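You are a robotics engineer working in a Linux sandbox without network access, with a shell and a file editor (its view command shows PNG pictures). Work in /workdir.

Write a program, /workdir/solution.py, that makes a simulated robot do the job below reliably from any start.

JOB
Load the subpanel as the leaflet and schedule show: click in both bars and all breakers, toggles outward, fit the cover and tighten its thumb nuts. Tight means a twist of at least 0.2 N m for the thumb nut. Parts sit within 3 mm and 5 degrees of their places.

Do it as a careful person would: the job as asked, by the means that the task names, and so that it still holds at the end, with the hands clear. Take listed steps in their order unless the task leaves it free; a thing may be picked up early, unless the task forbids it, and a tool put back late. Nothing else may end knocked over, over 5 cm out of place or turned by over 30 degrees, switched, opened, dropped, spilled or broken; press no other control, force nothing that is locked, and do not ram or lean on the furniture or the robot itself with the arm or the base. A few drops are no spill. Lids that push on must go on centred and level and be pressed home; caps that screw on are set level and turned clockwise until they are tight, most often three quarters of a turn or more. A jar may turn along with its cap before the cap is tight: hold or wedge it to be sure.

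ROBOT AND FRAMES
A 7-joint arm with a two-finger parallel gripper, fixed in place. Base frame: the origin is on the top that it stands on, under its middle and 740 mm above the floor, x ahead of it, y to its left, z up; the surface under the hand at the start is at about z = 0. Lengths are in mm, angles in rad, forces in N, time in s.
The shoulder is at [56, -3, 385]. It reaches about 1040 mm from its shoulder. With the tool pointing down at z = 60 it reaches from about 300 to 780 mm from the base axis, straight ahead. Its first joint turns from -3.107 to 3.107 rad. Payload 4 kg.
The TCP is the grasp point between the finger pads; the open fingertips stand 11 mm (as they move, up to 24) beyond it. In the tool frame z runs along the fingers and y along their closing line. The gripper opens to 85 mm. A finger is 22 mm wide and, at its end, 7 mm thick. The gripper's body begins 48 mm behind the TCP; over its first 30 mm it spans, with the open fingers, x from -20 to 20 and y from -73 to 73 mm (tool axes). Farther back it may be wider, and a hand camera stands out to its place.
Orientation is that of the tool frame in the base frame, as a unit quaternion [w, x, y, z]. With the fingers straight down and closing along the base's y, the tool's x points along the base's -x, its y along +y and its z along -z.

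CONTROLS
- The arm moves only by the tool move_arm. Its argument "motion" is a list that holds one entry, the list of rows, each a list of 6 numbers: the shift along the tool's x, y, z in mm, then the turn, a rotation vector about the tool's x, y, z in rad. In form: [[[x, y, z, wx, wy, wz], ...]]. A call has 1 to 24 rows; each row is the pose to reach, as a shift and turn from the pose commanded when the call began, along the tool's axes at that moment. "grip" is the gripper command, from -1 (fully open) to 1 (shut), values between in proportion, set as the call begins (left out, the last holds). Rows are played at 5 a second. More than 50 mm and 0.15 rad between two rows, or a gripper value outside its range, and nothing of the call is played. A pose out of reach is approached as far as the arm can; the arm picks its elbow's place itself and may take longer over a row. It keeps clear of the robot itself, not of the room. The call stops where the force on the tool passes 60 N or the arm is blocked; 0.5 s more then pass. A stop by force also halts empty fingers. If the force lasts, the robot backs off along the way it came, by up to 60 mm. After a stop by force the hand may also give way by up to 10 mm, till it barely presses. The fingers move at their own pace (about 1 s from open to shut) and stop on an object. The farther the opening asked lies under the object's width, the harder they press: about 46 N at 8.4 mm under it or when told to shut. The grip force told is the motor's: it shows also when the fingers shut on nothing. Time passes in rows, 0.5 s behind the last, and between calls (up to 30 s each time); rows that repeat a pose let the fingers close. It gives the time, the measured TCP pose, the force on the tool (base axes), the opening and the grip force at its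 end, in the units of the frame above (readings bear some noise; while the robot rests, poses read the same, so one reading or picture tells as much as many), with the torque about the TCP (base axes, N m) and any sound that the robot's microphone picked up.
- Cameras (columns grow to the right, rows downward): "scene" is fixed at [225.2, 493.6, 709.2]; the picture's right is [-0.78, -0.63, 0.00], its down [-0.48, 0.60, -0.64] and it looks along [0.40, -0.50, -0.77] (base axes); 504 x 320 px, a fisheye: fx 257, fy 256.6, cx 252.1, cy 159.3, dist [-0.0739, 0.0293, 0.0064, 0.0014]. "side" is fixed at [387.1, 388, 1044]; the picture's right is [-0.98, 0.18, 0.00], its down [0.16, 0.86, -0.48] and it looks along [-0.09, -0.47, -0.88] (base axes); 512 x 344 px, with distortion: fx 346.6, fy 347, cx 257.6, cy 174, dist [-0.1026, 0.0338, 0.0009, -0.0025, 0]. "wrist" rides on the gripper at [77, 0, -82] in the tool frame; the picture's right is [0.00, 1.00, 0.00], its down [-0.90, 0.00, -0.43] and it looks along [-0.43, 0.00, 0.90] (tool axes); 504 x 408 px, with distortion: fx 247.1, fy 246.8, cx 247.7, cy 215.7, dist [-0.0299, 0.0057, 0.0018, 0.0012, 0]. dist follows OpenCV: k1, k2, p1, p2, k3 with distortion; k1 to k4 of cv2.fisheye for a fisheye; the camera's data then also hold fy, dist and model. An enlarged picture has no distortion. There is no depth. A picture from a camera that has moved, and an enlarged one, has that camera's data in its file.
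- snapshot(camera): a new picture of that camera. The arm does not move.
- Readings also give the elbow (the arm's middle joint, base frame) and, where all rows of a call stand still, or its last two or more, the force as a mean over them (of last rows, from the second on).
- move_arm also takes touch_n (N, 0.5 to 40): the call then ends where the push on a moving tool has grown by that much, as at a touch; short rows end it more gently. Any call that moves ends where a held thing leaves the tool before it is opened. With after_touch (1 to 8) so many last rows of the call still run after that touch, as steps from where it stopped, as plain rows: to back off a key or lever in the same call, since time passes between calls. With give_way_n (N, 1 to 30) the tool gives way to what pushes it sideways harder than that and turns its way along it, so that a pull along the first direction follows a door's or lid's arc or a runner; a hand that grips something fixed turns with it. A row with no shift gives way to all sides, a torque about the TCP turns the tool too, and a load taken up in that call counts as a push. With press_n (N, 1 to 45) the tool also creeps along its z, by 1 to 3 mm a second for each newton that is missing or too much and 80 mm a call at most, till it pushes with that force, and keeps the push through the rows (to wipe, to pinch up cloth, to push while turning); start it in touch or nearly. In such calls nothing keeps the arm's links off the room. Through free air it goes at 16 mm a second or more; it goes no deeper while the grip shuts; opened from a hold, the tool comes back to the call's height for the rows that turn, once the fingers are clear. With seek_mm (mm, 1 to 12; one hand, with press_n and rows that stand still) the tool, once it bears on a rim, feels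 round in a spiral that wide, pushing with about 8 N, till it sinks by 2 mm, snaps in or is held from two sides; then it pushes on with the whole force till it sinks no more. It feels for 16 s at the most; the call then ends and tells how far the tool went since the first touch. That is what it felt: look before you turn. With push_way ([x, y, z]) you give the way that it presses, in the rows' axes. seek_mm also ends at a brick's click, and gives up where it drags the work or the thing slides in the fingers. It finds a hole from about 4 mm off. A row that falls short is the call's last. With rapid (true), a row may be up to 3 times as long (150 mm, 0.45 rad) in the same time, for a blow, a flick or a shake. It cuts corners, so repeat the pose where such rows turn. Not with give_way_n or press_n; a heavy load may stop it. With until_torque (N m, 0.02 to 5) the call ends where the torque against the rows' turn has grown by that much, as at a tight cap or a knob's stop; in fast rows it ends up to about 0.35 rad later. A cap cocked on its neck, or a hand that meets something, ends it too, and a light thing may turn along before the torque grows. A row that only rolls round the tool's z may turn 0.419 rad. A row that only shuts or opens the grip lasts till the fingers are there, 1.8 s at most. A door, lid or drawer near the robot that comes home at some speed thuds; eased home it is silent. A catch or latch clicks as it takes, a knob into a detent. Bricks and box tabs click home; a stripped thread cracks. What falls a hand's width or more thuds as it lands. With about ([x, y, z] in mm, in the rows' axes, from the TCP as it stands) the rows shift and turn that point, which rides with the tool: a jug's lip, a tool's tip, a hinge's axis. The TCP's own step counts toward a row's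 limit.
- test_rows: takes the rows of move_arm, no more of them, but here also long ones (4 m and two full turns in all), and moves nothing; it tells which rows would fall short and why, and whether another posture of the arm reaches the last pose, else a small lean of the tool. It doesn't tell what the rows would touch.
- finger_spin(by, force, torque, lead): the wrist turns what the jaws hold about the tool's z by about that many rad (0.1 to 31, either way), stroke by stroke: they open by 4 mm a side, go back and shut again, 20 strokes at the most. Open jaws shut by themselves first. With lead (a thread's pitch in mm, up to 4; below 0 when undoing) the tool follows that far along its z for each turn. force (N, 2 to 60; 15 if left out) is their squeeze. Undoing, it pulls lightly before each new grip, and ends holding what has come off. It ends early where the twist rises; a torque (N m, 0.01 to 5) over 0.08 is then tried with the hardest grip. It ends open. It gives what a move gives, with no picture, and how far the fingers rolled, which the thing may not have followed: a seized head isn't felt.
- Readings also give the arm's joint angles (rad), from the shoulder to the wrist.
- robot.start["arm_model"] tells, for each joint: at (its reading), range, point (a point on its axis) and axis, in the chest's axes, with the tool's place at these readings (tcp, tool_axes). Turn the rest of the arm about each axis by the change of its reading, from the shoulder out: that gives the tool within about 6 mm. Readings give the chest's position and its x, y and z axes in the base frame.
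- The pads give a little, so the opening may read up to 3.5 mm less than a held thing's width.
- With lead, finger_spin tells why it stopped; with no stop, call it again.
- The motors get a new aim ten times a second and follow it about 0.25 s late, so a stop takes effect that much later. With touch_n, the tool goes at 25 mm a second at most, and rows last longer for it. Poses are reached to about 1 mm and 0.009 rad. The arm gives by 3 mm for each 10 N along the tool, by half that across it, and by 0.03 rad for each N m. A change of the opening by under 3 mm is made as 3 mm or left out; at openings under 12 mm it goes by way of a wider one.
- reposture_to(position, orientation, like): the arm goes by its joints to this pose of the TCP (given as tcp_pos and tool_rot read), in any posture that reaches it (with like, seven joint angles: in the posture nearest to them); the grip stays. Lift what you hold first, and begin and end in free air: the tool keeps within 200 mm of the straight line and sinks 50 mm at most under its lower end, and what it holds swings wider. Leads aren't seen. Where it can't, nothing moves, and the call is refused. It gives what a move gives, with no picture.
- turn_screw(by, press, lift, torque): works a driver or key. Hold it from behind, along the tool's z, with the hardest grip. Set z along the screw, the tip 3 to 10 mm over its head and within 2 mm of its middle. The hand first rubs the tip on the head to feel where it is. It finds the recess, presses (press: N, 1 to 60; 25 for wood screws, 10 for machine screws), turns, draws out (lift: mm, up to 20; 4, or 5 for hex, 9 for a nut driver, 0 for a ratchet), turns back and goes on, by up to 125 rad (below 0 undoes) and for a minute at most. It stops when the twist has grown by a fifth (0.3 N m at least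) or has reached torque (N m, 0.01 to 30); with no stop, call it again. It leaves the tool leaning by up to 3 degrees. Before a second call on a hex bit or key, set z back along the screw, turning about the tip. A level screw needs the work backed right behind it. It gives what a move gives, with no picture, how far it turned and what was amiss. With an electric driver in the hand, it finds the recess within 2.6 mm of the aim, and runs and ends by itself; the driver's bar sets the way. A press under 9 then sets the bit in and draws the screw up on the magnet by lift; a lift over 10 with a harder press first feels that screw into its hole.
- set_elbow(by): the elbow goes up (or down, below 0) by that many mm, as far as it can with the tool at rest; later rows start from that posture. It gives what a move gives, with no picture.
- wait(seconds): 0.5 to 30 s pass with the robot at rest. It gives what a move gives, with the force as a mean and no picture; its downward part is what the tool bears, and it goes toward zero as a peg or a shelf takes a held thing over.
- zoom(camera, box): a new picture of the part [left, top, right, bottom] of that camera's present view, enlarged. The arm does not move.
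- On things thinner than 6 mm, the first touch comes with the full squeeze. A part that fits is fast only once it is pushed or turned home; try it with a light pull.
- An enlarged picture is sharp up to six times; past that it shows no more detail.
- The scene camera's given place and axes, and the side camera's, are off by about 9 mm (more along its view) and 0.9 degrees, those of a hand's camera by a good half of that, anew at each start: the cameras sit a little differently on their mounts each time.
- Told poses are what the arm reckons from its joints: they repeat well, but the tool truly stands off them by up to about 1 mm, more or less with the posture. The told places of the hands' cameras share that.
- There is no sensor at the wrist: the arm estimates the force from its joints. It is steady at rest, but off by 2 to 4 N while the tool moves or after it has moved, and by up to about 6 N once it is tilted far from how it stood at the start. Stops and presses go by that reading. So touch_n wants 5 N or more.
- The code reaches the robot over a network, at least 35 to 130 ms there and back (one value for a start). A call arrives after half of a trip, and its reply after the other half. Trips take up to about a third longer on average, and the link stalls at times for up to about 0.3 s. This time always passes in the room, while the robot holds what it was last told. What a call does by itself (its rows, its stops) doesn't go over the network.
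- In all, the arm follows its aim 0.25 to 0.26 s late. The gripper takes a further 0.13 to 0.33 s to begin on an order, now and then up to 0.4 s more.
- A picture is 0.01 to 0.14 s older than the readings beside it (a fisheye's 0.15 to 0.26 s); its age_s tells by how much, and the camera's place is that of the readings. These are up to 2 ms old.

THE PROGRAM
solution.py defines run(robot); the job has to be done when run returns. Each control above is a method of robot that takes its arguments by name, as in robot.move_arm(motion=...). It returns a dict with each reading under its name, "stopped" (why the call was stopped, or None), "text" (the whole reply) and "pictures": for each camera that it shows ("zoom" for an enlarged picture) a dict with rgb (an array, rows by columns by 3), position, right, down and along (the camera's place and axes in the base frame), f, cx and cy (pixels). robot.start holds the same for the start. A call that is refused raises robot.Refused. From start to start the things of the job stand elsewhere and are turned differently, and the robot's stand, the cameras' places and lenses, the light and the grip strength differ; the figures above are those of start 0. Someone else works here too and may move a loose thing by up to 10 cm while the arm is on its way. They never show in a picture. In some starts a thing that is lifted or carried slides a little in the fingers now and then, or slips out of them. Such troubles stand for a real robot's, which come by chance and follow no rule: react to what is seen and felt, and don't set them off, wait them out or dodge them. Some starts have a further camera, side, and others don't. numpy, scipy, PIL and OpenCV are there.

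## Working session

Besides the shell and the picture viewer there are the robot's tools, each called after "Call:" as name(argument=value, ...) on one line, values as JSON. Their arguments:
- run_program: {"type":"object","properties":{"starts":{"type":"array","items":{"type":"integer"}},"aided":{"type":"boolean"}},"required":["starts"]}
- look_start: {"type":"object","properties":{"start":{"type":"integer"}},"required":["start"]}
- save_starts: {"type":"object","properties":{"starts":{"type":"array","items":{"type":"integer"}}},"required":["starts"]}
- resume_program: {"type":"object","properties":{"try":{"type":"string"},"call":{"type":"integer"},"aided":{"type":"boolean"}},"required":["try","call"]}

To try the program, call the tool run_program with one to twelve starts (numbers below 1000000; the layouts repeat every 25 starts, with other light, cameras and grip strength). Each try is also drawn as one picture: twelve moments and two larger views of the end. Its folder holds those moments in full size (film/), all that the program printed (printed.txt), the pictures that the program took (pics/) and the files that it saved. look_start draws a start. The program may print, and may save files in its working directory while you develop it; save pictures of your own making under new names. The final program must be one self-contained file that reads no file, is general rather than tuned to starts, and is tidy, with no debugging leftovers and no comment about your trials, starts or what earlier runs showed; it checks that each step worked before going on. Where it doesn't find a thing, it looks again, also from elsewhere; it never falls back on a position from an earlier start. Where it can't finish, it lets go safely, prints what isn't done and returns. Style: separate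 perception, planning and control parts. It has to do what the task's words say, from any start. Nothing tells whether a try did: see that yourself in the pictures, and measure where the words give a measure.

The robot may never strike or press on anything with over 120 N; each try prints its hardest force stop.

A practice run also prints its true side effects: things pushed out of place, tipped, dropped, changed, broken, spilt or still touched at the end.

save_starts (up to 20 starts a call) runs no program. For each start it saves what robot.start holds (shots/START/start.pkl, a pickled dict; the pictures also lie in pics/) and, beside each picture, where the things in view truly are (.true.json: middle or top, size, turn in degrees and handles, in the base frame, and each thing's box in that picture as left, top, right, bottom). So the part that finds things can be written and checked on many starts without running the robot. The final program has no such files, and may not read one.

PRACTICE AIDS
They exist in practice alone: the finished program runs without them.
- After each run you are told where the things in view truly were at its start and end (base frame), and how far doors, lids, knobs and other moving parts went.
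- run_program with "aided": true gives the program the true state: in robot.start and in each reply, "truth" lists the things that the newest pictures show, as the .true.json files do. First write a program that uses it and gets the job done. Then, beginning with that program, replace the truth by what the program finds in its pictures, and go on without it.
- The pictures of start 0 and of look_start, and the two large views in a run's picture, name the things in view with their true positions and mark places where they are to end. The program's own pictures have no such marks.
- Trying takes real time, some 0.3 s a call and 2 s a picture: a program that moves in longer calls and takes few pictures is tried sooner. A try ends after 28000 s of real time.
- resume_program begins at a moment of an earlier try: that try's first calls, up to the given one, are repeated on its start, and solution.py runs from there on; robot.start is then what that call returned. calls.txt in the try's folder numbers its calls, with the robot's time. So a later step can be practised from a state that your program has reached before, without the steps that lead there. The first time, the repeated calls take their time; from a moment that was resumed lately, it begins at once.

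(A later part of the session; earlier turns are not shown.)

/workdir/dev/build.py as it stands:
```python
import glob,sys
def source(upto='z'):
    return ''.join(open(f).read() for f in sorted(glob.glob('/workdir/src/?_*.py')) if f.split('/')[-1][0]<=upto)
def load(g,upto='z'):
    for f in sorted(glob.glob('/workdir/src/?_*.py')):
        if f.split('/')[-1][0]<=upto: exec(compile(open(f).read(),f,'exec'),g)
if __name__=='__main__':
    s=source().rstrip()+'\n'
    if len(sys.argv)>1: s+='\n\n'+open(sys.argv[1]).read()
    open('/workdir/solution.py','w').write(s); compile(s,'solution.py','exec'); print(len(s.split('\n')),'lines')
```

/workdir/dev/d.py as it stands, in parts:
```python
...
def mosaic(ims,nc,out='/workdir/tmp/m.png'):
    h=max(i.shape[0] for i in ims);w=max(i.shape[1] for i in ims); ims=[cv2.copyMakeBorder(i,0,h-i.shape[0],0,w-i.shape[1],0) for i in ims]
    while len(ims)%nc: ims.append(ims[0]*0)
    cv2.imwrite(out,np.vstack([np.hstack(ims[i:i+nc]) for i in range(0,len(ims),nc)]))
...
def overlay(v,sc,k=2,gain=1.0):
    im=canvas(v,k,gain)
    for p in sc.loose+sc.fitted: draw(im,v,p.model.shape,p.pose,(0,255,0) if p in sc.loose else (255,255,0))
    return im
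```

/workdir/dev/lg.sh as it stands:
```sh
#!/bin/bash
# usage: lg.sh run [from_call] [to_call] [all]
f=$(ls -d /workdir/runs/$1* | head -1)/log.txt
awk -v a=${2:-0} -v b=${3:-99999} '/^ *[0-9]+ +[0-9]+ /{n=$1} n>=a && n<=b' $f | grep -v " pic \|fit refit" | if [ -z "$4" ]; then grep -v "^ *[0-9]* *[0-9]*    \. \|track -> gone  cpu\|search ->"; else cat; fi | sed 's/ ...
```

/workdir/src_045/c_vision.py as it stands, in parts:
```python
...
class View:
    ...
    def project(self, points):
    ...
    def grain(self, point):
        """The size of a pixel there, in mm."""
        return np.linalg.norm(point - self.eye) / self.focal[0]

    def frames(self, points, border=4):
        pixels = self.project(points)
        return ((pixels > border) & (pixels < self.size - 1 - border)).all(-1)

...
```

```bash
cd /workdir && cat src/b_things.py
```

```text
# ======================================================================================
# The robot's and the job's things
# ======================================================================================

FULL_OPENING = 85.0
CAMERA_ON_TOOL = frame([76.9, 0, -81.4], Y, np.array([-0.4303, 0, 0.9027]))


def fingertip(opening):
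    """How far the fingertips stand beyond the TCP: they swing forward as they close."""
    return np.sqrt(57.5 ** 2 - (opening / 2 - 5.5) ** 2) - 33.2


def link(a, b, half_width, half_thickness):
    """A finger link between two (y, z) points of the tool frame."""
    a, b = np.array([0, *a]), np.array([0, *b])
    return box(half_width, half_thickness, np.linalg.norm(b - a) / 2).at(frame((a + b) / 2, X, b - a))


@lru_cache(maxsize=None)
def fingers(opening):
    pad, tip = opening / 2, fingertip(opening)
    swing = np.arccos((pad - 5.5) / 57.5) - 0.98
    knuckle = (30.6 + 31.8 * np.cos(swing), 31.8 * np.sin(swing) - 83.3)
    return mirrored(solid(
        box(11, (pad, pad + 7.5), (tip - 15, tip)),
        box(11, (pad, pad + 13), (tip - 38, tip - 15)),
        box(14, (pad + 1, pad + 15), (tip - 52, tip - 37)),
        link((pad + 8, tip - 42), (pad + 30, tip - 51), 14, 7),
        link((13, -78), (pad + 8, tip - 44), 20, 6),
        link((pad + 26, tip - 51), knuckle, 14, 7),
        box(14, (25, knuckle[0] + 7), (-95, knuckle[1] + 5))), Y)


@lru_cache(maxsize=None)
def hand(opening):
    """Fingers, palm, camera and wrist in the tool frame."""
    return fingers(opening) + solid(box(30, 38, (-90, -64)), box(39, 39, (-150, -90)), box(42, 42, (-350, -150)),
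                                    box((35, 102), 26, (-135, -70)), box((35, 85), 46, (-185, -145)))


class Shape:
    """A solid with points along the edges that a camera can see on it: those of its boxes, and
    rings (middle, radius, normal). `warm` is the part that is copper or yellow; the rest is grey."""

    def __init__(self, body, step, bevel=0.0, rings=(), drawn=None, warm=Boxes()):
        self.body, self.warm = body, warm
        self.drawn = body if drawn is None else drawn
        corners = body.corners()
        self.low, self.high = corners.min(0), corners.max(0)
        self.middle, self.radius = (self.low + self.high) / 2, np.linalg.norm(self.high - self.low) / 2
        rows = [self.box_edges(step, bevel)] + [self.ring_edge(step, *ring) for ring in rings]
        self.sharp, self.points, pieces, self.discs = (np.vstack(column) for column in zip(*rows))
        self.tangents, self.lengths = unit(pieces), np.linalg.norm(pieces, axis=1)
        self.outline = ~self.discs.any(1)       # `discs` holds radius times normal for the small rings

    def box_edges(self, step, bevel):
        rows = []
        for middle, half, axes in zip(self.drawn.middle, self.drawn.half, self.drawn.axes):
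            for along, s, t in itertools.product(range(3), (-1, 1), (-1, 1)):
                count = int(2 * (half[along] - 1) / step + 0.6)
                u, v = s * axes[:, along - 1], t * axes[:, along - 2]
                for k in range(count):
                    run = (half[along] - 1) * ((2 * k + 1) / count - 1)
                    rows.append([middle + run * axes[:, along] + half[along - 1] * u + half[along - 2] * v,
                                 axes[:, along] * 2 * half[along] / count, u, v])
        point, piece, u, v = np.reshape(rows, (-1, 4, 3)).transpose(1, 0, 2)
        filled = sum((self.drawn.distance(point + 0.2 * (s * u + t * v)) == 0).any(0).astype(int)
                     for s, t in itertools.product((-1, 1), (-1, 1)))
        rounded = point - bevel * (u + v) * (filled == 1)[:, None]
        keep = filled % 2 == 1
        return point[keep], rounded[keep], piece[keep], 0 * point[keep]

    @staticmethod
    def ring_edge(step, middle, radius, normal=Z):
        pose = frame(middle, Y, normal)
        angles = np.linspace(0, 360, max(6, int(2 * np.pi * radius / step)), endpoint=False)
        points = apply(pose, [radius * heading(angle) for angle in angles])
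        pieces = np.cross(normal, points - middle) * 2 * np.pi / len(angles)
        return points, points, pieces, np.tile(normal * radius * (radius < 5), (len(angles), 1))


# The panel's frame: x to the right, y to the back where the lugs are, origin under its middle.
PITCH, COLUMN, SLOT_FLOOR = 25.4, 41.5, 14.0
BAR_COLUMN, BAR_FLOOR = 113.0, 38.0
STUD, STUD_TOP, COVER_SEAT = 107.0, 84.0, 66.0
THREAD = 6.1        # so many turns, of 1 mm each, take a thumb nut home


def bar_holder(x, half_length):
    lips = mirrored(mirrored(box((7.7, 10.2), (20, half_length + 3.1), (BAR_FLOOR, 41.7)), X)
                    + box(7.7, (half_length + 0.7, half_length + 3.1), (BAR_FLOOR, 41.7)), Y)
    return (box(10.2, half_length + 3.1, (4, BAR_FLOOR)) + lips).at(shift(x, 0, 0))


def panel_shape():
    walls = mirrored(box((142.3, 144.8), 124.8, (4, 65.6)), X) + mirrored(box(142.3, (122.3, 124.8), (4, 65.6)), Y)
    slots = solid(box(84, 91, (4, SLOT_FLOOR)), mirrored(box((80.3, 84), 90, (SLOT_FLOOR, 21.4)), X),
                  *[box(80.3, (k * PITCH - 1, k * PITCH + 1), (SLOT_FLOOR, 18.8)) for k in np.arange(-3.5, 4)])
    bus = box(2.4, 89.5, (SLOT_FLOOR, 25.4))
    body = solid(box(144.8, 124.8, (0, 4)), walls, slots, bus, bar_holder(-BAR_COLUMN, 70),
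                 bar_holder(BAR_COLUMN, 45), mirrored(box((27.3, 52.3), (98, 115), (4, 29)), X))
    studs = mirrored(box(5.5, (STUD - 5.5, STUD + 5.5), (4, COVER_SEAT))
                     + box(3, (STUD - 3, STUD + 3), (COVER_SEAT, STUD_TOP)), Y)
    return Shape(body + studs + mirrored(box((33, 47), (100, 114), (29, 35)), X), step=9, drawn=body, warm=bus)


def cover_shape():
    plate = solid(mirrored(box((64.1, 145), 125, (0, 2)), X), mirrored(box(64.1, (91, 125), (0, 2)), Y),
                  box(19.1, 91, (0, 2)))
    holes = [(np.array([0, side * STUD, 2.0]), 3.9) for side in (-1, 1)]
    return Shape(plate + box(8, 66, (2, 18)), step=8, rings=holes, drawn=plate)


def breaker_shape(poles):
    """Origin under its middle; the toggle sits toward +x, which is to face outward."""
    half = poles * PITCH / 2 - 0.3
    body = solid(box(38, half - 1.4, (0, 5.4)), box(38, half, (5.4, 44)), box(21, half, (44, 58)),
                 box((1.2, 13.9), half - 4.3, (58, 68)))
    return Shape(body, step=4, bevel=0.35)


def bar_shape(length, terminals, copper):
    """Origin under its middle, long along y, the screws on top and the wire holes in the sides."""
    body, rings = box(7, length / 2, (0, 17)), []
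    for y in 10.16 * (np.arange(terminals) - (terminals - 1) / 2):
        rings += [(np.array([0, y, 18]), 2.9)] + [(np.array([x, y, 8.5]), 1.9, X) for x in (-7, 7)]
    return Shape(body + box(3, length / 2 - 6, (17, 18)), step=4, bevel=0.15, rings=rings, drawn=body,
                 warm=body if copper else Boxes())


def nut_shape():
    body = solid(*[box(12.4, 3.4, (0, 14)).at(turn(Z, angle)) for angle in range(0, 180, 30)])
    return Shape(body, step=2.5, drawn=Boxes(), rings=[(14 * Z, 12.7), (0 * Z, 12.7), (14 * Z, 3.2)], warm=body)


def board_shape(width, span, lean, foot, printed):
    """A sheet that leans back from its foot, which is the origin, with printed fields."""
    sheet = box(width / 2, span, (-3, 0)).at(turn(X, 90 - lean))
    return Shape(sheet + foot, step=10, drawn=sheet + printed.at(turn(X, 90 - lean)))


PANEL, COVER, NUT = panel_shape(), cover_shape(), nut_shape()
SINGLE, DOUBLE = breaker_shape(1), breaker_shape(2)
LONG_BAR, SHORT_BAR = bar_shape(140, 13, copper=False), bar_shape(90, 8, copper=True)
LEAFLET = board_shape(420, (8, 308), 30, box(210, (5, 190), (0, 8)), box(200, (102, 189), (0, 0.3)))
STAND = solid(box((-90, 121), (-130, 216), (67, 101)), box(22, 22, (101, 1200)).at(shift(-55, 161, 0)),
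              *[box(127, 34, (0, 67)).at(turn(Z, angle)) for angle in range(0, 180, 30)],
              box(50, 50, (101, 440)).at(shift(60, 0, 0)))
TABLE = box(2000, 2000, (-50, -1))
PANEL_HULL = box(144.8, 124.8, (0, 65.6))
# The work keeps within this far of the panel, which stands in the middle of the worktop.
FENCE = mirrored(box((670, 2000), 2000, (0, 1200)), X) + mirrored(box(670, (540, 2000), (0, 1200)), Y)


def resting(shape, tip):
    """The pose in which the shape, tipped over like this, lies on the table above the origin."""
    corners = apply(tip, shape.body.corners())
    middle = (corners.min(0) + corners.max(0)) / 2
    return shift(-middle[0], -middle[1], -corners[:, 2].min()) @ tip


@dataclass(eq=False)
class Grip:
    pose: np.ndarray        # of the tool, in the part's frame
    width: float
    drawback: float = 0.0
    firm: bool = True       # whether the part can be pressed home by it
    play: float = 0.0       # how much wider the part may come to lie askew between the pads

    def opening(self, in_panel=False):
        """How far the fingers stand open to come to the part and to leave it."""
        return int(min(self.width + max(6 if in_panel else 12, self.play + 7), FULL_OPENING))


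def pinches(closing, width, toward_hand, tip, drawback=0.0, firm=True):
    """The two grips, one for each side of the camera, that put the fingertips' middle at `tip`."""
    return [Grip(frame(tip + fingertip(width) * toward_hand, side * np.cross(closing, toward_hand), -toward_hand),
                 width, drawback, firm) for side in (1, -1)]


def sine_cosine(degrees):
    return np.sin(np.radians(degrees)), np.cos(np.radians(degrees))


def breaker_grips(shape):
    """By the ends of the raised block, either within its width, to go in beside a neighbour, or
    clear of the table when it lies on its side; or else by the body or a shoulder."""
    half, grips = shape.high[1], pinches(X, 42, Z, 45.7 * Z)
    for side, angle in itertools.product((-1, 1), (8, 15, 22, 30, 37)):
        sin, cos = sine_cosine(angle)
        across = min(0, half - 1.7 - 11 * cos - 12.3 * sin / cos)
        grips += pinches(X, 42, side * sin * Y + cos * Z, side * across * Y + (45.7 + 11 * sin) * Z, 0.5 * sin * cos)
    for side, angle in itertools.product((-1, 1), range(0, 136, 15)):
        sin, cos = sine_cosine(angle)
        across = max(3.5 - half + 11 * abs(cos), half - 25)
        if 15 <= angle <= 105:
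            tip = side * across * Y + (45.7 + 11 * sin + 1.3 * max(0, -cos) * (half - across)) * Z
            grips += pinches(X, 42, side * sin * Y + cos * Z, tip, 0.5 * abs(cos))
        grips += pinches(X, 76, side * sin * Y + cos * Z, side * across * Y + 26 * Z, 0.8, False)
        grips += pinches(Y, 2 * half, side * sin * X + cos * Z, 12 * side * sin * X + (26 + 10 * cos) * Z, 0.8, False)
    for side, end, angle in itertools.product((-1, 1), (-1, 1), range(0, 76, 15)):
        sin, cos = sine_cosine(angle)
        tip = end * (23 + 11 * cos) * X + side * max(3.5 - half + 11 * sin, half - 25) * Y + 22 * Z
        grips += pinches(Z, 44, end * sin * X + side * cos * Y, tip, 1.2, False)
    return grips


def bar_grips(shape):
    """By the sides, which fits into the holder, or by top and bottom."""
    grips, end = [], shape.high[1] - 12
    for angle, along in itertools.product(range(-60, 61, 15), (-end, -16, 0, 16, end)):
        sin, cos = sine_cosine(angle)
        rise, drawback = 11 * abs(sin), 0.6 * sin ** 2 + abs(along) / 40
        grips += pinches(X, 14, sin * Y + cos * Z, (along - 4 * sin) * Y + (4.5 + rise) * Z, drawback, abs(along) < 20)
        for side in (-1, 1):
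            tip = (along - 4 * sin) * Y + side * (rise - 4.5) * X + 9 * Z
            grips += pinches(Z, 18, sin * Y + side * cos * X, tip, drawback, False)
    return grips


def tilted_grips(width, height, tilts, yaws, lead=4):
    """Grips from above across x, the fingertips' lowest corner at this height. The more they are tilted,
    the farther past the middle they reach, by `lead`."""
    grips = []
    for tilt, yaw in itertools.product(tilts, yaws):
        (sin, cos), spin = sine_cosine(tilt), turn(Z, yaw)
        tip = -np.clip(lead * sin, -7, 7) * Y + (height + 11 * abs(sin)) * Z
        grips += pinches(apply(spin, X), width, apply(spin, sin * Y + cos * Z), apply(spin, tip), 2 * sin ** 2)
    return grips


@dataclass(eq=False)
class Model:
    """A shape of part, with the ways that it can be gripped, lie on the table, and be turned in its place."""
    shape: Shape
    grips: list
    hover: float                # how far over its place it is held to be measured
    yaws: tuple = (0,)
    lying: tuple = (SAME,)      # how it may be found
    fallen: tuple = ()          # how else it may lie after a fall
    parked: tuple = (SAME,)     # how it may be set down

    def rests(self, tips):
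        return [resting(self.shape, tip) for tip in tips]


ON_SIDE, ON_END = (turn(X, 90), turn(X, -90)), (turn(Y, 90), turn(Y, -90))
ONE_POLE, TWO_POLE = (Model(shape, breaker_grips(shape), 76, (0,), (SAME, *ON_SIDE), ON_END, (SAME, *ON_SIDE))
                      for shape in (SINGLE, DOUBLE))
LONG, SHORT = (Model(shape, bar_grips(shape), 45, (0, 180), (SAME, turn(Y, 90)), (),
                     (SAME, turn(Y, 90), turn(Y, -90), turn(X, 90), turn(X, -90))) for shape in (LONG_BAR, SHORT_BAR))
PLATE = Model(COVER, tilted_grips(16, 4.5, range(-40, 41, 10), [0]), 32, (0, 180))
KNOB = Model(NUT, tilted_grips(25, 2.5, range(-40, 41, 10), range(0, 180, 30)), 42, range(0, 360, 30))
BREAKERS, BARS = (ONE_POLE, TWO_POLE), (LONG, SHORT)
MODELS = (PLATE, *BREAKERS, *BARS, KNOB)


@dataclass(eq=False)
class Kind:
    """A kind of part. Breakers differ in how light the body is against the table, and in the
    toggle's shade against the body."""
    name: str
    model: Model
    lightness: float = None
    toggle: tuple = None


DRYER = Kind('dryer breaker', TWO_POLE, -0.55, (0.12, -0.05, 0.3))
RANGE = Kind('range breaker', TWO_POLE, 0.13, (-0.32, 0.97, -0.04))
FIFTEEN = Kind('15 A breaker', ONE_POLE, -0.55, (0.21, -0.49, -0.08))
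TWENTY = Kind('20 A breaker', ONE_POLE, 0.13, (-0.45, 0.74, -0.29))
GROUND_FAULT = Kind('ground fault breaker', ONE_POLE, 0.5, (-1.3, 0.0, 0.0))
ARC_FAULT = Kind('arc fault breaker', ONE_POLE, 0.5, (-0.76, -0.14, -0.23))
NEUTRAL_BAR, GROUND_BAR = Kind('neutral bar', LONG), Kind('ground bar', SHORT)
PANEL_COVER, THUMB_NUT = Kind('cover', PLATE), Kind('thumb nut', KNOB)
KINDS = [DRYER, RANGE, FIFTEEN, TWENTY, GROUND_FAULT, ARC_FAULT, NEUTRAL_BAR, GROUND_BAR, PANEL_COVER, THUMB_NUT]


@dataclass(eq=False)
class Place:
    """Where a part belongs, in the panel's frame."""
    kind: Kind
    pose: np.ndarray
    where: str


def column(name, side, kinds):
    """The places of one column of the schedule, from the lugs to the front, toggles outward."""
    places, edge = [], 3.5 * PITCH
    for number, kind in enumerate(kinds, 1):
        width = PITCH * (2 if kind.model is TWO_POLE else 1)
        pose = shift(side * COLUMN, edge - width / 2, SLOT_FLOOR) @ turn(Z, 90 - 90 * side)
        places.append(Place(kind, pose, f'{name} column, place {number}'))
        edge -= width
    return places


# In the leaflet's order.
PLACES = [Place(NEUTRAL_BAR, shift(-BAR_COLUMN, 0, BAR_FLOOR), 'left holder'),
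          Place(GROUND_BAR, shift(BAR_COLUMN, 0, BAR_FLOOR), 'right holder'),
          *column('left', -1, [DRYER, FIFTEEN, GROUND_FAULT, FIFTEEN, FIFTEEN, GROUND_FAULT]),
          *column('right', 1, [TWENTY, ARC_FAULT, TWENTY, RANGE, ARC_FAULT, TWENTY]),
          Place(PANEL_COVER, shift(0, 0, COVER_SEAT), 'on the studs'),
          Place(THUMB_NUT, shift(0, STUD, COVER_SEAT + 2), 'back stud'),
          Place(THUMB_NUT, shift(0, -STUD, COVER_SEAT + 2), 'front stud')]


def schedule_entry(place):
    """The field that the schedule shows for a breaker, and the label in it."""
    side, (_, along, _) = np.sign(place.pose[0, 3]), place.pose[:3, 3]
    half = 1.083 * place.kind.model.shape.high[1] - 0.4
    entry = box((5 * side, 99 * side), half, (0, 0.3)) + box((55 * side, 89 * side), half - 5, (0.3, 0.6))
    return entry.at(shift(0, 135.5 + 1.083 * along, 0))


SCHEDULE_BOARD = board_shape(220, (15, 315), 25, box(80, (-8, 70), (0, 20)),
                             solid(*(schedule_entry(place) for place in PLACES if place.kind.model in BREAKERS)))
# What shows of the loaded panel through the cover.
LOADED = Shape(solid(*(place.kind.model.shape.body.at(place.pose) for place in PLACES if place.kind.model in BREAKERS)),
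               step=5, bevel=0.35, rings=[(np.array([0, side * STUD, STUD_TOP]), 3.0) for side in (-1, 1)])
```

```bash
cd /workdir && cat src/d_search.py
```

```text
# ======================================================================================
# Perception: searching the table for things
# ======================================================================================

def shade(rgb):
    """Lightness, warmth (red over blue) and greenness of colours, each on a log scale."""
    return np.log(np.asarray(rgb, np.float32) + 8) @ np.float32([[1 / 3, 1, -0.5], [1 / 3, 0, 1], [1 / 3, -1, -0.5]])


def table_shade(views):
    """The shade of the wooden top, which makes up the warmer part of the ground round the robot."""
    ground = np.array([radius * heading(angle) for radius in range(200, 600, 20) for angle in range(-90, 90, 3)])
    shades = np.vstack([shade(view.colours(ground[view.shows(ground, Boxes())])) for view in views])
    return np.median(shades[shades[:, 1] > np.percentile(shades[:, 1], 45)], axis=0)


class PlanMap:
    """The edges and tints that several pictures agree on, as seen from straight above, level by level."""
    WAYS = 12
    GREY, NOT_GREY, WARM, NOT_WARM = range(WAYS, WAYS + 4)

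    def __init__(self, views, table, low, high, cell, blockers=Boxes()):
        self.views, self.table, self.blockers = views, table, blockers
        self.low, self.cell = np.array(low[:2], float), cell
        self.size = ((np.array(high[:2]) - self.low) / cell).astype(int) // 4 * 4
        self.levels = {}

    def layer(self, view, height):
        """One picture laid flat at this height: edge directions (as doubled angles), warmth and weight."""
        columns, rows = ((np.arange(n // 4) * 4 + 1.5) * self.cell + start for n, start in zip(self.size, self.low))
        points = np.stack(np.meshgrid(columns, rows, height), -1)[:, :, 0]
        steepness = unit(view.eye - points)[..., 2]
        usable = view.frames(points, 6) & (steepness > 0.55)
        if not usable.any():
            return 0.0
        usable[usable] = ~(view.fingers.grown(3) + self.blockers).hide(points[usable], view.eye)
        weight = cv2.erode((usable * steepness ** 4).astype(np.float32), np.ones((2, 2)))
        pixels, weight = (cv2.resize(a.astype(np.float32), self.size) for a in (view.project(points), weight))
        per_cell = self.cell * view.focal[0] / (view.eye[2] - height)
        flat = view.sample(cv2.GaussianBlur(view.tone, (0, 0), 0.4 * per_cell), pixels)
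        dx, dy = cv2.Sobel(flat, -1, 1, 0, scale=1 / 8), cv2.Sobel(flat, -1, 0, 1, scale=1 / 8)
        xx, yy, xy = (cv2.transform(a * b, np.ones((1, 3))) for a, b in ((dx, dx), (dy, dy), (dx, dy)))
        energy = xx + yy + 0.45 ** 2
        warmth = 2 * np.log(flat[..., 0] / flat[..., 2]) - self.table[1]
        return np.stack([(xx - yy) / energy, 2 * xy / energy, warmth, np.ones_like(xx)]) * weight

    def level(self, height):
        """Votes (up to 100) in each cell for an edge facing each of the ways, and for the tints."""
        if height not in self.levels:
            total = np.zeros((4, *self.size[::-1]), np.float32)
            for view in self.views:
                total += self.layer(view, height)
            cos, sin, warmth, sure = total / (total[3] + 0.03)
            doubled = 2 * np.pi * np.arange(self.WAYS) / self.WAYS
            edges = [np.maximum(cos * np.cos(a) + sin * np.sin(a), -0.2) for a in doubled]
            grey, warm = (np.clip(10 * sign * warmth - 1.4, -1, 1) * sure for sign in (-1, 1))
            self.levels[height] = [(100 * image).astype(np.int16) for image in edges + [grey, -grey, warm, -warm]]
        return self.levels[height]

    def match(self, shape, rest, count):
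        """The most likely poses of a shape that rests like this."""
        points, facing, tint = plan_marks(shape, rest)
        levels = [self.level(int(round(z / 8) * 8)) for z in points[:, 2]]
        radius = np.linalg.norm(points[:, :2], axis=1).max()
        pad = int(radius / self.cell) + 2
        padded = {id(level): [np.pad(image, pad) for image in level] for level in {id(l): l for l in levels}.values()}
        width, depth = self.size
        best, best_yaw = np.zeros((depth, width), np.int16), np.zeros((depth, width), np.float32)
        for yaw in np.arange(-180, 180, np.degrees(1.5 * self.cell / radius)):
            cells = np.rint(apply(turn(Z, yaw), points)[:, :2] / self.cell).astype(int) + pad
            ways = np.rint((facing + np.radians(yaw)) / np.pi * self.WAYS).astype(int) % self.WAYS
            votes = np.zeros_like(best)
            for level, channel, (u, v) in zip(levels, np.where(tint, tint, ways), cells):
                votes += padded[id(level)][channel][v:v + depth, u:u + width]
            best_yaw[votes > best] = yaw
            np.maximum(best, votes, out=best)
        found = []
        for _ in range(count):
            v, u = np.unravel_index(best.argmax(), best.shape)
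            if best[v, u] < 15 * len(points):
                break
            pose = shift(*(self.low + self.cell * np.array([u, v])), 0) @ turn(Z, best_yaw[v, u]) @ rest
            found.append(Fit(pose, best[v, u] / 100 / len(points)))
            cv2.circle(best, (int(u), int(v)), int(max(0.3 * radius, 12) / self.cell), 0, -1)
        return found


def plan_marks(shape, rest):
    """What a resting shape shows from above: points, with the way that the edge there faces or
    else the tint to be found there. Points just round the shape are to show the table."""
    def some(rows, count):
        return np.resize(dice.permutation(rows), (count * bool(len(rows)), 5))

    dice = np.random.default_rng(0)
    points, tangents = apply(rest, shape.points), shape.tangents @ rest[:3, :3].T
    upper = shape.outline & (abs(tangents[:, 2]) < 0.1) & (points[:, 2] > 1)
    for side in range(0, 360, 90):
        eye = apply(inverse(rest), 5000 * Z + 100 * heading(side))
        upper &= ~shape.body.grown(-0.15).hide(shape.sharp + 0.5 * rest[2, :3], eye)
    marks = [some(np.column_stack([points, np.arctan2(tangents[:, 0], -tangents[:, 1]), 0 * upper])[upper], 96)]

    body, margin = shape.body.at(rest), 2 + 0.03 * shape.radius
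    spots = dice.uniform(-1, 1, (3000, 3)) * (shape.radius + 4 * margin) * (X + Y)
    tops = spots + body.top(spots)[:, None] * Z
    around = np.array([body.top(spots + margin * k * heading(a)) > 0 for k in (1, 3) for a in range(0, 360, 45)])
    warm = (shape.warm.at(rest).distance(tops) < 1.5).any(0)
    inner = around[:8].all(0) & (tops[:, 2] > 0)
    beside = around[8:].any(0) & ~around[:8].any(0) & (tops[:, 2] == 0)
    outside = PlanMap.NOT_GREY if (inner & ~warm).any() else PlanMap.NOT_WARM
    for chosen, tint in ((inner & ~warm, PlanMap.GREY), (inner & warm, PlanMap.WARM), (beside, outside)):
        marks.append(some(np.column_stack([tops, 0 * warm, tint + 0 * warm])[chosen], 32))
    marks = np.vstack(marks)
    return marks[:, :3], marks[:, 3], marks[:, 4].astype(int)


class SpaceMap:
    """Votes throughout a space for edges that the known solids don't account for, and for blank
    faces where those should show edges. With them a shape is found at any height and slant."""
    RISE, LEVELS, SLANTS = 8, 18, 260
    BLANK = PlanMap.WAYS

    def __init__(self, views, table, low, high, cell, solids):
        known = Shape(solids[np.linalg.norm(solids.half, axis=1) < 300], step=4)
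        plans = [PlanMap(pictures, table, low, high, cell, solids)
                 for pictures in (views, [view.sketch(known) for view in views])]
        heights = self.RISE * np.arange(self.LEVELS)
        seen, due = (np.stack([plan.level(height)[:self.BLANK] for height in heights], 1) for plan in plans)
        edges = np.maximum(seen, -10) * (1 - np.clip(due / 100, 0, 1))
        self.votes = np.vstack([edges, [np.minimum(due.max(0), 50) - seen.max(0)]]).astype(np.int16)
        self.low, self.cell = plans[0].low, np.array([cell, cell, self.RISE])

    def match(self, shape):
        """For each way that the shape may be turned, the pose that suits best; the likeliest first."""
        pad, found = (shape.radius / self.cell).astype(int) + 2, []
        padded = np.pad(self.votes, [(0, 0)] + [(n, n) for n in pad[::-1]])
        padded[:, :pad[2]] = -100
        _, height, depth, width = np.subtract(self.votes.shape, (0, 4, 0, 0))
        for k in range(self.SLANTS):
            slant = np.degrees(np.arccos(1 - (2 * k + 1) / self.SLANTS))
            rest = turn(Y, slant) @ turn(Z, 137.5 * k) @ shift(-shape.middle)
            points, facing = space_marks(shape, rest)
            for yaw in np.arange(0, 360, np.degrees(1.7 * self.cell[0] / shape.radius)):
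                cells = np.rint(apply(turn(Z, yaw), points) / self.cell).astype(int) + pad
                ways = np.rint((facing + np.radians(yaw)) / np.pi * PlanMap.WAYS).astype(int) % PlanMap.WAYS
                votes = np.zeros((height, depth, width), np.int16)
                for channel, (u, v, w) in itertools.zip_longest(ways, cells.tolist(), fillvalue=self.BLANK):
                    votes += padded[channel, w:w + height, v:v + depth, u:u + width]
                spot = np.unravel_index(votes.argmax(), votes.shape)[::-1] * self.cell + [*self.low, 0]
                found.append(Fit(shift(spot) @ turn(Z, yaw) @ rest, votes.max() / np.sqrt(len(points))))
        return [each.pose for each in sorted(found, key=lambda each: -each.score)]


def space_marks(shape, rest):
    """What a slanting shape shows from above: points on its edges and then on its faces, and the ways
    that the edges face."""
    def thinned(points, share):
        return np.unique(np.rint(points[:, :2] / (share * shape.radius)), axis=0, return_index=True)[1]

    eye, tangents = shape.middle + 5000 * rest[2, :3], shape.tangents @ rest[:3, :3].T
    seen = shape.outline & (abs(tangents[:, 2]) < 0.75)
    seen &= ~shape.body.grown(-0.15).hide(shape.sharp + 0.5 * rest[2, :3], eye)
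    edges = apply(rest, shape.points[seen])
    faces = np.vstack([shape.body.faces(share)[0] for share in (0.25, 0.5, 0.75)])
    faces = apply(rest, faces[~shape.body.hide(faces, eye)])
    faces = faces[np.linalg.norm((faces[:, None] - edges)[..., :2], axis=2).min(1) > 5]
    some = thinned(edges, 0.16)
    return np.vstack([edges[some], faces[thinned(faces, 0.2)]]), np.arctan2(tangents[:, 0], -tangents[:, 1])[seen][some]


def shown_share(view, shape, pose, blockers):
    return view.shows(apply(pose, shape.points[::len(shape.points) // 30 + 1]) + 0.5 * Z, blockers).mean()


def covered(view, points, blockers):
    """Tells round which points on the table a picture shows enough to find a part there."""
    framed = np.all([view.shows(points + 30 * heading(angle), Boxes()) for angle in range(0, 360, 90)], axis=0)
    return framed & view.shows(points, blockers) & (unit(view.eye - points)[:, 2] > 0.72)


def best_views(views, shape, pose, blockers, count=3):
    """The pictures that show most of a thing, and most sharply."""
    worth = np.array([shown_share(view, shape, pose, blockers) ** 2 / view.grain(pose[:3, 3]) for view in views])
    return [views[i] for i in np.argsort(-worth)[:count] if worth[i] > 0.15 * worth.max()]


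def face_shades(boxes, share, solids, views, steepest=-0.5):
    """The shades that pictures show on the faces of some boxes; `steepest` leaves out upright faces."""
    points, normals = boxes.faces(share)
    shades = [np.zeros((0, 3))]
    for view in views:
        facing = points[((unit(view.eye - points) * normals).sum(1) > 0.35) & (normals[:, 2] > steepest)]
        shades.append(shade(view.colours(facing[view.shows(facing, solids)])))
    return np.vstack(shades)


def breaker_misfits(model, pose, views, blockers, table):
    """How badly the colours of body and toggle suit each kind of breaker of this width."""
    boxes = model.shape.body.at(pose)
    body = face_shades(boxes[1:3], 0.6, boxes + blockers, views, steepest=0.5)
    toggle = face_shades(boxes[3:], 0.45, boxes + blockers, views)
    misfits = {}
    for kind in (kind for kind in KINDS if kind.model is model):
        misfits[kind] = abs(np.median(body[:, 0]) - table[0] - kind.lightness) if len(body) else 0.5
        if len(body) and len(toggle):
            seen, due = np.array([np.median(toggle, 0) - np.median(body, 0), kind.toggle]) * [0.4, 1, 2]
            misfits[kind] += np.linalg.norm(seen - due * np.clip(seen @ due / (due @ due), 0.6, 1.6))
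        else:
            misfits[kind] += 0.25
    return misfits


def screw_evidence(shape, pose, views, blockers):
    """Above 0 where the pictures show screws on the bar's top or a plain bottom, below 0 for the opposite."""
    along = np.arange(5 - shape.high[1], shape.high[1] - 5, 0.5).reshape(-1, 20)
    evidence = 0.0
    for view, (height, sign) in itertools.product(views, ((17.6, 1), (-0.2, -1))):
        points = apply(pose, along[..., None] * Y + height * Z)
        slant = sign * unit(view.eye - points[:, 10]) @ pose[:3, 2]
        usable = (slant > 0.3) & (view.grain(points[0, 0]) < 2.2 * slant)
        usable &= view.shows(points[:, 0], blockers) & view.shows(points[:, -1], blockers)
        if usable.sum() >= 3:
            profile = shade(view.colours(points[usable])).mean(0)
            ripple = np.linalg.norm(np.fft.rfft(profile, axis=0)[1:4]) / 10
            evidence += sign * np.clip(np.log(ripple / 0.025), -1, 1)
    return evidence


@dataclass(eq=False)
class Part:
    model: Model
    pose: np.ndarray
    score: float = 0.0
    misfits: dict = field(default_factory=dict)     # how badly it suits each kind
    grain: float = np.inf                           # mm per pixel in the sharpest picture of it
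    screws: float = 0.0                             # how clearly a bar's screws were seen

    @property
    def kind(self):
        return min(self.misfits, key=self.misfits.get)

    @property
    def sharp(self):
        return self.grain < (1.5 if self.model is PLATE else 1.0)

    @property
    def lodged(self):
        """Whether it lies on or against something, and not flat on the table."""
        return abs(self.pose[2, :3]).max() < 0.999 or self.body.corners()[:, 2].min() > 3.5

    @property
    def middle(self):
        return apply(self.pose, self.model.shape.middle)

    @property
    def body(self):
        return self.model.shape.body.at(self.pose)

    @property
    def hull(self):
        """The body, with the cover counted as one block."""
        return box(145, 125, (0, 18)).at(self.pose) if self.model is PLATE else self.body


def leading(guesses):
    """The guesses that are promising and not far behind a rival at the same spot."""
    middles, scores = np.array([guess.middle[:2] for guess in guesses]), np.array([guess.score for guess in guesses])
    return [guess for guess, middle in zip(guesses, middles)
            if guess.score > max(0.3, scores[np.linalg.norm(middles - middle, axis=1) < 25].max() - 0.12)]


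def judge(model, guess, views, blockers, table):
    """Fits a part near the guess. An upright breaker has the same outline either way round."""
    views = best_views(views, model.shape, guess, blockers)
    yaws = (0, 180) if model in BREAKERS and guess[2, 2] > 0.9 else (0,)
    return max((score_part(model, guess @ turn(Z, yaw), views, blockers, table) for yaw in yaws),
               key=lambda part: part.score)


def score_part(model, guess, views, blockers, table):
    """The part that fits near the guess, scored by its edges and its colours."""
    shape = model.shape
    found = fit(shape, guess, views, FLAT, 5, blockers)
    part = Part(model, found.pose, misfits={kind: 0.0 for kind in KINDS if kind.model is model})
    shades = face_shades(part.body[:3] if model in BREAKERS else part.body, 0.7, part.body + blockers, views)
    if found.score > 0.2 and len(shades):
        tint = [0, 1, model is KNOB] if len(shape.warm) else [0, -1, 0]     # brass that glares turns yellow
        tinted = (shades - table) @ tint > 0.08
        part.score = found.score * min(1, found.seen / 0.2) * min(1, tinted.mean() / 0.7)
        part.grain = min(view.grain(part.middle) for view in views)
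    if part.score and model in BREAKERS:
        part.misfits = breaker_misfits(model, part.pose, views, blockers, table)
        part.score -= 0.25 * min(part.misfits[part.kind], 0.8)
    if part.score and model in BARS:
        part.screws = screw_evidence(shape, part.pose, views, blockers)
        if part.screws < 0:
            part.pose, part.screws = part.pose @ about(8.5 * Z, turn(Y, 180)), -part.screws
    return part


class Scene:
    """What is known of the worktop: the panel, the boards behind it, and the parts."""
    FAMILIES = ((PLATE,), BREAKERS, (LONG,), (SHORT,), (KNOB,))

    def __init__(self, table):
        self.table = table
        self.panel, self.boards = None, {}
        self.loose, self.fitted = [], []

    def fixtures(self):
        return solid(STAND, FENCE.at(self.panel), *(shape.body.at(pose) for shape, pose in self.boards.items()))

    def solids(self, without=None, with_panel=True):
        parts = [part.body for part in self.loose + self.fitted if part is not without]
        return solid(self.fixtures(), *parts, *([PANEL.body.at(self.panel)] if with_panel else []))

    def assembly(self):
        """The shape of the panel with the bars and the breakers that are in it."""
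        parts = solid(*(part.body for part in self.fitted if part.model in BARS + BREAKERS)).at(inverse(self.panel))
        return Shape(PANEL.body + parts, step=7, bevel=0.35, drawn=PANEL.drawn + parts)

    def move_panel(self, pose):
        """Takes over a newer sighting of the panel, which stays flat on the table."""
        pose = flattened(pose)
        for part in self.fitted:
            part.pose = pose @ inverse(self.panel) @ part.pose
        self.panel = pose

    def region(self):
        corners = box(630, (-400, 440), 0).at(self.panel).corners()
        return np.maximum(corners.min(0)[:2], REACH[0]), np.minimum(corners.max(0)[:2], REACH[1])

    def ground(self):
        """Points all over the part of the worktop where something may lie within reach."""
        points = apply(self.panel, [(x, y, 10) for x in range(-600, 601, 40) for y in range(-340, 421, 40)])
        taken = (self.fixtures() + PANEL_HULL.at(self.panel)).distance(points).min(0) < 15
        return points[~taken & (np.linalg.norm((points - SHOULDER)[:, :2], axis=1) < 900)]

    def candidates(self, kind, doubtful):
        """The loose parts that are of this kind, or may be for all that was seen of them."""
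        family = next(family for family in self.FAMILIES if kind.model in family)
        return [part for part in self.loose
                if part.kind is kind or part.model in family and (doubtful or not part.sharp)]

    def panel_guesses(self, views):
        return [found.pose for found in PlanMap(views, self.table, *REACH, 5.0).match(PANEL, SAME, 3)]

    def find_boards(self, views):
        """Looks for the leaflet and the schedule, which stand behind the panel and face its front."""
        guesses = [self.panel @ shift(x, y, 0) for x in range(-500, 501, 40) for y in range(200, 321, 40)]
        self.boards = {}
        for shape in (LEAFLET, SCHEDULE_BOARD):
            blockers = self.fixtures() + PANEL_HULL.at(self.panel)
            fits = [fit(shape, guess, best_views(views, shape, guess, blockers, 2), FLAT, 30, blockers)
                    for guess, gap in zip(guesses, shape.body.gaps(guesses, blockers)) if gap > -15]
            found = max(fits, key=lambda each: each.weight, default=Fit(SAME))
            if found.score > 0.35:
                self.boards[shape] = found.pose

    def track(self, views):
        """Refits the loose parts in view; drops and returns those that are no longer there."""
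        gone = []
        for part in self.loose:
            blockers = self.solids(without=part)
            if max(shown_share(view, part.model.shape, part.pose, blockers) for view in views) > 0.75:
                now = judge(part.model, part.pose, views, blockers, self.table)
                if now.score > LIKELY and now.grain < 1.5 * part.grain:
                    vars(part).update(vars(now))
                elif now.score < UNLIKELY:
                    gone.append(part)
        self.loose = [part for part in self.loose if part not in gone]
        return gone

    def search(self, views, low, high, models, thorough=False):
        """Adds the parts of these models that the pictures show in a region, or corrects them.
        A thorough search also tries the places and the ways to lie that only a fall brings about."""
        fixed, plan = self.fixtures() + PANEL_HULL.at(self.panel), None
        for family in self.FAMILIES:
            if not any(model in models and self.due(model) for model in family):
                continue
            if PLATE in family:
                self.search_map(PlanMap(views, self.table, low, high, 5.0, fixed), family, thorough)
            else:
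                plan = plan or PlanMap(views, self.table, low, high, 3.0, fixed if thorough else fixed + self.cover())
                self.search_map(plan, family, thorough)
        for model in MODELS:
            if sum(part.model is model and part.score > SURE for part in self.loose) >= self.due(model):
                self.loose = [part for part in self.loose if part.model is not model or part.score > SURE]

    def search_space(self, views, low, high, model, needed):
        """Adds and returns a part of this model that lies anyhow on or against the known things, if there is one."""
        def refit(pose):
            return fit(shape, fit(shape, pose, views, ANY_WAY, 5, solids).pose, views, ANY_WAY, 3, solids)

        def rests(poses, leeway):
            return abs(shape.body.gaps(poses, solids + TABLE)) < leeway

        shape, solids = model.shape, self.solids()
        solids = solids[solids.distance((low + high)[None] / 2)[:, 0] < np.linalg.norm(high - low)]
        space = SpaceMap(views, self.table, low, high, max(3.0, shape.radius / 25), solids)
        guesses = np.array(space.match(shape)[:3000])
        fits = sorted(map(refit, guesses[rests(guesses, 8)][:120]), key=lambda each: -each.weight)[:10]
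        fits += [refit(each.pose @ about(shape.middle, turn(axis, 180))) for each in fits for axis in (X, Y, Z)]
        found = max((each for each in fits if rests(each.pose, 3.5)), key=lambda each: each.weight, default=Fit(SAME))
        if found.score > needed and (part := score_part(model, found.pose, views, solids, self.table)).score > UNLIKELY:
            self.loose.append(part)
            return part
        return None

    def due(self, model):
        """How many parts of this model are still to be fitted."""
        return sum(place.kind.model is model for place in PLACES) - sum(part.model is model for part in self.fitted)

    def cover(self):
        return solid(*(part.hull for part in self.loose if part.model is PLATE))

    def search_map(self, plan, family, thorough):
        guesses = [Part(model, found.pose, found.score) for model in family
                   for rest in model.rests(model.lying + model.fallen * thorough)
                   for found in plan.match(model.shape, rest, 20 if family is BREAKERS else 6)]
        rivals = {}
        for guess in leading([guess for guess in guesses if guess.body.gaps(SAME, plan.blockers)[0] > -7]):
            beside = [part.body for part in self.loose if part.body.gaps(SAME, guess.body)[0] > -4]
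            part = judge(guess.model, guess.pose, plan.views, solid(plan.blockers, *beside), self.table)
            rivals[part] = np.clip(guess.score - LIKELY, 0, 0.17) * (family is BREAKERS)
        for part in sorted(rivals, key=lambda rival: -rival.score):
            on_cover = part.model is not PLATE and part.body.gaps(SAME, self.cover())[0] < -3
            needed = SURE if on_cover else LIKELY - rivals[part]        # less where the plan speaks strongly for it
            if part.score > needed and part.body.gaps(SAME, plan.blockers)[0] > -3:
                self.admit(replace(part, pose=shift(2 * on_cover * Z) @ part.pose))

    def admit(self, part):
        """Takes a sighting in, unless it overlaps a part that is better founded."""
        def merit(sighting):
            return sighting.score * {LONG: 0.6, SHORT: 0.6, KNOB: 0.45}.get(sighting.model, 1)

        clashes = [other for other in self.loose if part.body.gaps(SAME, other.body)[0] < -4
                   or part.model is other.model is PLATE]
        if all(merit(part) > merit(other) and part.grain < 1.5 * other.grain for other in clashes):
            self.loose = [other for other in self.loose if other not in clashes] + [part]


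SURE, LIKELY, UNLIKELY = 0.5, 0.33, 0.2     # scores
PLAINLY, FAINTLY = 0.47, 0.4                # scores at which a part that may lie anyhow counts as seen
REACH = (-450, -950), (950, 950)
```

```bash
cd /workdir && cat dev/d.py; ls runs/046_start341 | head -20; ls runs/046_start341/film | head -20
```

```text
import sys,pickle,glob,json,time; sys.path.insert(0,'/workdir/dev')
import build; build.load(globals())
from layouts import things as truth_things
np.set_printoptions(precision=2,suppress=True,linewidth=200)
STARTS=sorted(int(d.split('/')[-1]) for d in glob.glob('/workdir/data/*'))
def LV(f,mount=np.eye(4)):
    p=pickle.load(open(f if f.endswith('.pkl') else f+'.pkl','rb')); T=np.eye(4); T[:3,:3]=p['rot'];T[:3,3]=p['tcp']
    v=View(p,frame(p['position'],np.array(p['right']),p['along']),p['opening'],mount); v.read=T; return v
def views(s,pat,mount=np.eye(4)): return [LV(f,mount) for f in sorted(glob.glob(f'/workdir/data/{s}/{pat}.pkl'))]
def true_pose(s,name):
    t=[t for t in truth_things(s) if t['name']==name][0]; return shift(*t['centre'][:2],0)@turn(Z,t['yaw'])
def canvas(v,k=2,gain=1.0): return np.clip(cv2.resize(v.rgb[:,:,::-1],None,fx=k,fy=k,interpolation=cv2.INTER_CUBIC)*gain,0,255).astype(np.uint8)
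def dots(im,v,P,col=(0,255,0),r=0):
    k=im.shape[1]/v.size[0]
    for u,w in np.round((v.project(P)+.5)*k-.5).astype(int):
        if 0<=u<im.shape[1] and 0<=w<im.shape[0]: im[max(w-r,0):w+r+1,max(u-r,0):u+r+1]=col
def draw(im,v,shape,pose,col=(0,255,0),r=0):
    ok=~shape.body.grown(-.15).hide(shape.sharp,apply(inverse(pose),v.eye)); dots(im,v,apply(pose,shape.points[ok]),col,r)
def wire(im,v,B,col=(0,255,255)):
    C=B.corners().reshape(-1,8,3)
    for c in C:
        for i in range(8):
            for b in (1,2,4):
                if not i&b: dots(im,v,np.linspace(c[i],c[i|b],int(np.linalg.norm(c[i]-c[i|b])*2)+2),col)
def mosaic(ims,nc,out='/workdir/tmp/m.png'):
    h=max(i.shape[0] for i in ims);w=max(i.shape[1] for i in ims); ims=[cv2.copyMakeBorder(i,0,h-i.shape[0],0,w-i.shape[1],0) for i in ims]
    while len(ims)%nc: ims.append(ims[0]*0)
    cv2.imwrite(out,np.vstack([np.hstack(ims[i:i+nc]) for i in range(0,len(ims),nc)]))
def show6(T): return np.r_[T[:3,3],np.degrees(rotvec(T))]
def unpack(d): return d and Part(MODELS[d['model']], d['pose'], d['score'], {KINDS[k]: v for k, v in d['misfits'].items()}, d['grain'], d['screws'])
def load_scene(d):
    if not d: return None
    sc = Scene(d['table']); sc.panel = d['panel']; sc.boards = {(LEAFLET, SCHEDULE_BOARD)[k]: v for k, v in d['boards'].items()}
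    sc.loose = [unpack(p) for p in d['loose']]; sc.fitted = [unpack(p) for p in d['fitted']]; return sc
def RD(run): return sorted(glob.glob(f"/workdir/runs/{run}*"),key=len)[0]
def RV(run,n,mount=None):
    p=pickle.load(open(f'{RD(run)}/v{n:04d}.pkl','rb')); p['rgb']=cv2.imdecode(p['jpg'],1)[:,:,::-1].copy()
    v=View(p,p['told'],p['opening'],p['mount'] if mount is None else mount); v.d=p; v.n=n; v.scene=load_scene(p['scene']); v.part=unpack(p['part']); return v
def RVS(run,a=0,b=9999,mount=None): return [RV(run,n,mount) for n in sorted(int(f[-8:-4]) for f in glob.glob(RD(run)+'/v*.pkl')) if a<=n<=b]
def RS(run,k):
    st=pickle.load(open(f'{RD(run)}/state{k:02d}.pkl','rb')); return load_scene(st['scene']),st
def desc(p):
    if p is None: return 'None'
    up = 'xyz'[abs(p.pose[2, :3]).argmax()]; up = ('+' if p.pose[2, 'xyz'.index(up)] > 0 else '-') + up
    m = sorted(p.misfits.values())
    return f"<{p.kind.name[:9]} {p.middle.round().astype(int)} {up} s={p.score:.2f} g={p.grain:.1f}" + (f" mis={m[0]:.2f}/{m[1]:.2f}" if len(m) > 1 else f" scr={p.screws:.1f}" if p.model in BARS else '') + '>'
def overlay(v,sc,k=2,gain=1.0):
    im=canvas(v,k,gain)
    for p in sc.loose+sc.fitted: draw(im,v,p.model.shape,p.pose,(0,255,0) if p in sc.loose else (255,255,0))
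    return im
calls.txt
film
film.png
log.txt
pics
printed.txt
solution.py
state00.pkl
state01.pkl
state02.pkl
state03.pkl
state04.pkl
state05.pkl
state06.pkl
state07.pkl
state08.pkl
state09.pkl
state10.pkl
state11.pkl
v0000.pkl
00_0s.png
01_65s.png
02_120s.png
03_217s.png
04_305s.png
05_473s.png
06_653s.png
07_945s.png
08_1109s.png
09_1372s.png
10_1616s.png
11_1889s.png
```

```bash
cd /workdir && cat > tmp/q.py <<'E'
import sys; sys.path.insert(0,'/workdir/dev'); from d import *
vs=RVS('046_start341',584,800)
P=np.array([[159,491,32.]])
ims=[]
for v in vs:
    uv=v.project(P)[0]
    if v.frames(P,10)[0]:
        im=overlay(v,v.scene,2); k=2
        r=int(90/v.grain(P[0])*k); u,w=(uv*k).astype(int)
        im=cv2.copyMakeBorder(im,r,r,r,r,0)[w:w+2*r,u:u+2*r]
        im=cv2.resize(im,(300,300)); cv2.putText(im,str(v.n),(5,20),0,.7,(255,255,255),2); ims.append(im)
print(len(ims)); mosaic(ims[:15],5)
E
python tmp/q.py; dev/lg.sh 046_start343 165 290 | cut -c1-200 | head -70
```

```text
29
 171 386 let_go snaps=2 pops=0
 174 390 fill ===== 2 dryer breaker left column, place 1
 174 390 inspect <dryer bre [487 782 25] -y s=0.65 g=1.5 mis=0.16/1.81>
 178 396 inspect -> <dryer bre [487 782 25] -y s=0.63 g=0.3 mis=0.21/2.01> cpu=5.3
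 178 396 pick_up <dryer bre [487 782 25] -y s=0.63 g=0.3 mis=0.21/2.01>
 181 408 fit take s=0.05 seen=0.32 [-4.8 0. 1.2 -0. 3. -0. ]
 181 408 SETBACK it is no longer where it was
 181 408 PRINT dryer breaker, left column, place 1: it is no longer where it was; trying again
 181 408 recover 
 181 408 inspect <dryer bre [487 782 25] -y s=0.63 g=0.3 mis=0.21/2.01>
 184 409 track -> gone <dryer bre [487 782 25] -y s=0.63 g=0.3 mis=0.21/2.01> cpu=0.1
 184 409 inspect -> None cpu=5.0
 184 409 inspect <dryer bre [483 690 25] -y s=0.51 g=1.0 mis=0.16/1.74>
 187 416 inspect -> <dryer bre [483 689 25] -y s=0.64 g=0.3 mis=0.26/1.85> cpu=4.4
 187 416 pick_up <dryer bre [483 689 25] -y s=0.64 g=0.3 mis=0.26/1.85>
 189 425 fit take s=0.92 seen=0.25 [ 0.1 0.3 0.2 -0. -0.2 -0. ]
 194 432 pick_up -> w=76 tilt=30 cpu=2.2
 198 441 in_hand s=0.87 seen=0.24 w=510 [ 0.2 -0.2 0.8 0. 0.1 0. ] 
 198 441 carry -> place=False tilt=30 cpu=1.6
 198 441 set_down 
 200 446 let_go snaps=2 pops=0
 202 449 pick_up <dryer bre [151 610 25] -y s=0.64 g=0.3 mis=0.26/1.85>
 207 464 fit take s=0.81 seen=0.47 [-4.5 0.4 2.2 0. -0.4 -0. ]
 207 464 SETBACK it is no longer where it was
 207 464 PRINT dryer breaker, left column, place 1: it is no longer where it was; trying again
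 207 464 recover 
 207 464 inspect <dryer bre [151 610 25] -y s=0.64 g=0.3 mis=0.26/1.85>
 211 468 inspect -> <dryer bre [149 605 25] -y s=0.66 g=0.3 mis=0.25/1.39> cpu=2.9
 211 468 pick_up <dryer bre [149 605 25] -y s=0.66 g=0.3 mis=0.25/1.39>
 213 473 fit take s=0.89 seen=0.31 [ 0.2 0.2 0.6 -0. -0.2 0. ]
 218 481 pick_up -> w=42 tilt=30 cpu=0.1
 222 491 in_hand s=0.85 seen=0.26 w=475 [-0.2 0.1 -0.2 0. -0.2 0. ] 
 222 491 carry -> place=False tilt=60 cpu=1.6
 222 491 set_down 
 224 496 let_go snaps=2 pops=0
 226 498 pick_up <dryer bre [491 -30 34] +z s=0.66 g=0.3 mis=0.25/1.39>
 228 504 fit take s=0.64 seen=0.48 [ 0.5 -1.2 -0.7 0. -0. 0.2]
 233 511 pick_up -> w=42 tilt=0 cpu=0.1
 235 516 SETBACK it slipped out of the fingers
 235 516 PRINT dryer breaker, left column, place 1: it slipped out of the fingers; trying again
 235 516 recover 
 249 538 fit rummage s=0.56 seen=3.18 [-0.4 0.2 -0. -0. 0. 0.1]
 259 582 fit rummage s=0.58 seen=3.32 [ 0.2 -0.2 0. 0. 0. -0. ]
 259 582 inspect <15 A brea [256 603 34] +z s=0.67 g=1.1 mis=0.05/1.46>
 262 615 inspect -> <15 A brea [256 603 34] +z s=0.67 g=0.3 mis=0.28/1.42> cpu=4.1
 262 615 inspect <ground fa [242 476 12] -y s=0.67 g=1.2 mis=0.27/0.27>
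 265 621 inspect -> <ground fa [242 476 12] -y s=0.70 g=0.3 mis=0.15/0.46> cpu=3.6
 265 621 inspect <20 A brea [361 577 12] +y s=0.68 g=1.2 mis=0.06/1.54>
 268 626 inspect -> <20 A brea [362 577 12] +y s=0.77 g=0.3 mis=0.09/1.30> cpu=5.0
 268 626 inspect <arc fault [ 31 297 12] +y s=0.63 g=1.3 mis=0.07/0.41>
 272 636 inspect -> <arc fault [ 31 297 12] +y s=0.72 g=0.3 mis=0.15/0.57> cpu=2.1
 272 636 inspect <15 A brea [ 32 663 12] -y s=0.56 g=1.4 mis=0.07/1.49>
 275 640 inspect -> <15 A brea [ 32 663 12] -y s=0.65 g=0.3 mis=0.28/1.34> cpu=1.4
 275 640 inspect <20 A brea [402 453 12] +y s=0.60 g=1.2 mis=0.20/1.38>
 278 645 inspect -> <20 A brea [402 453 12] +y s=0.68 g=0.3 mis=0.12/1.37> cpu=3.6
 278 645 inspect <range bre [330 793 25] +y s=0.50 g=1.4 mis=0.23/2.07>
 281 652 inspect -> <range bre [330 793 25] +y s=0.61 g=0.3 mis=0.27/1.78> cpu=5.5
 281 652 tour 
```

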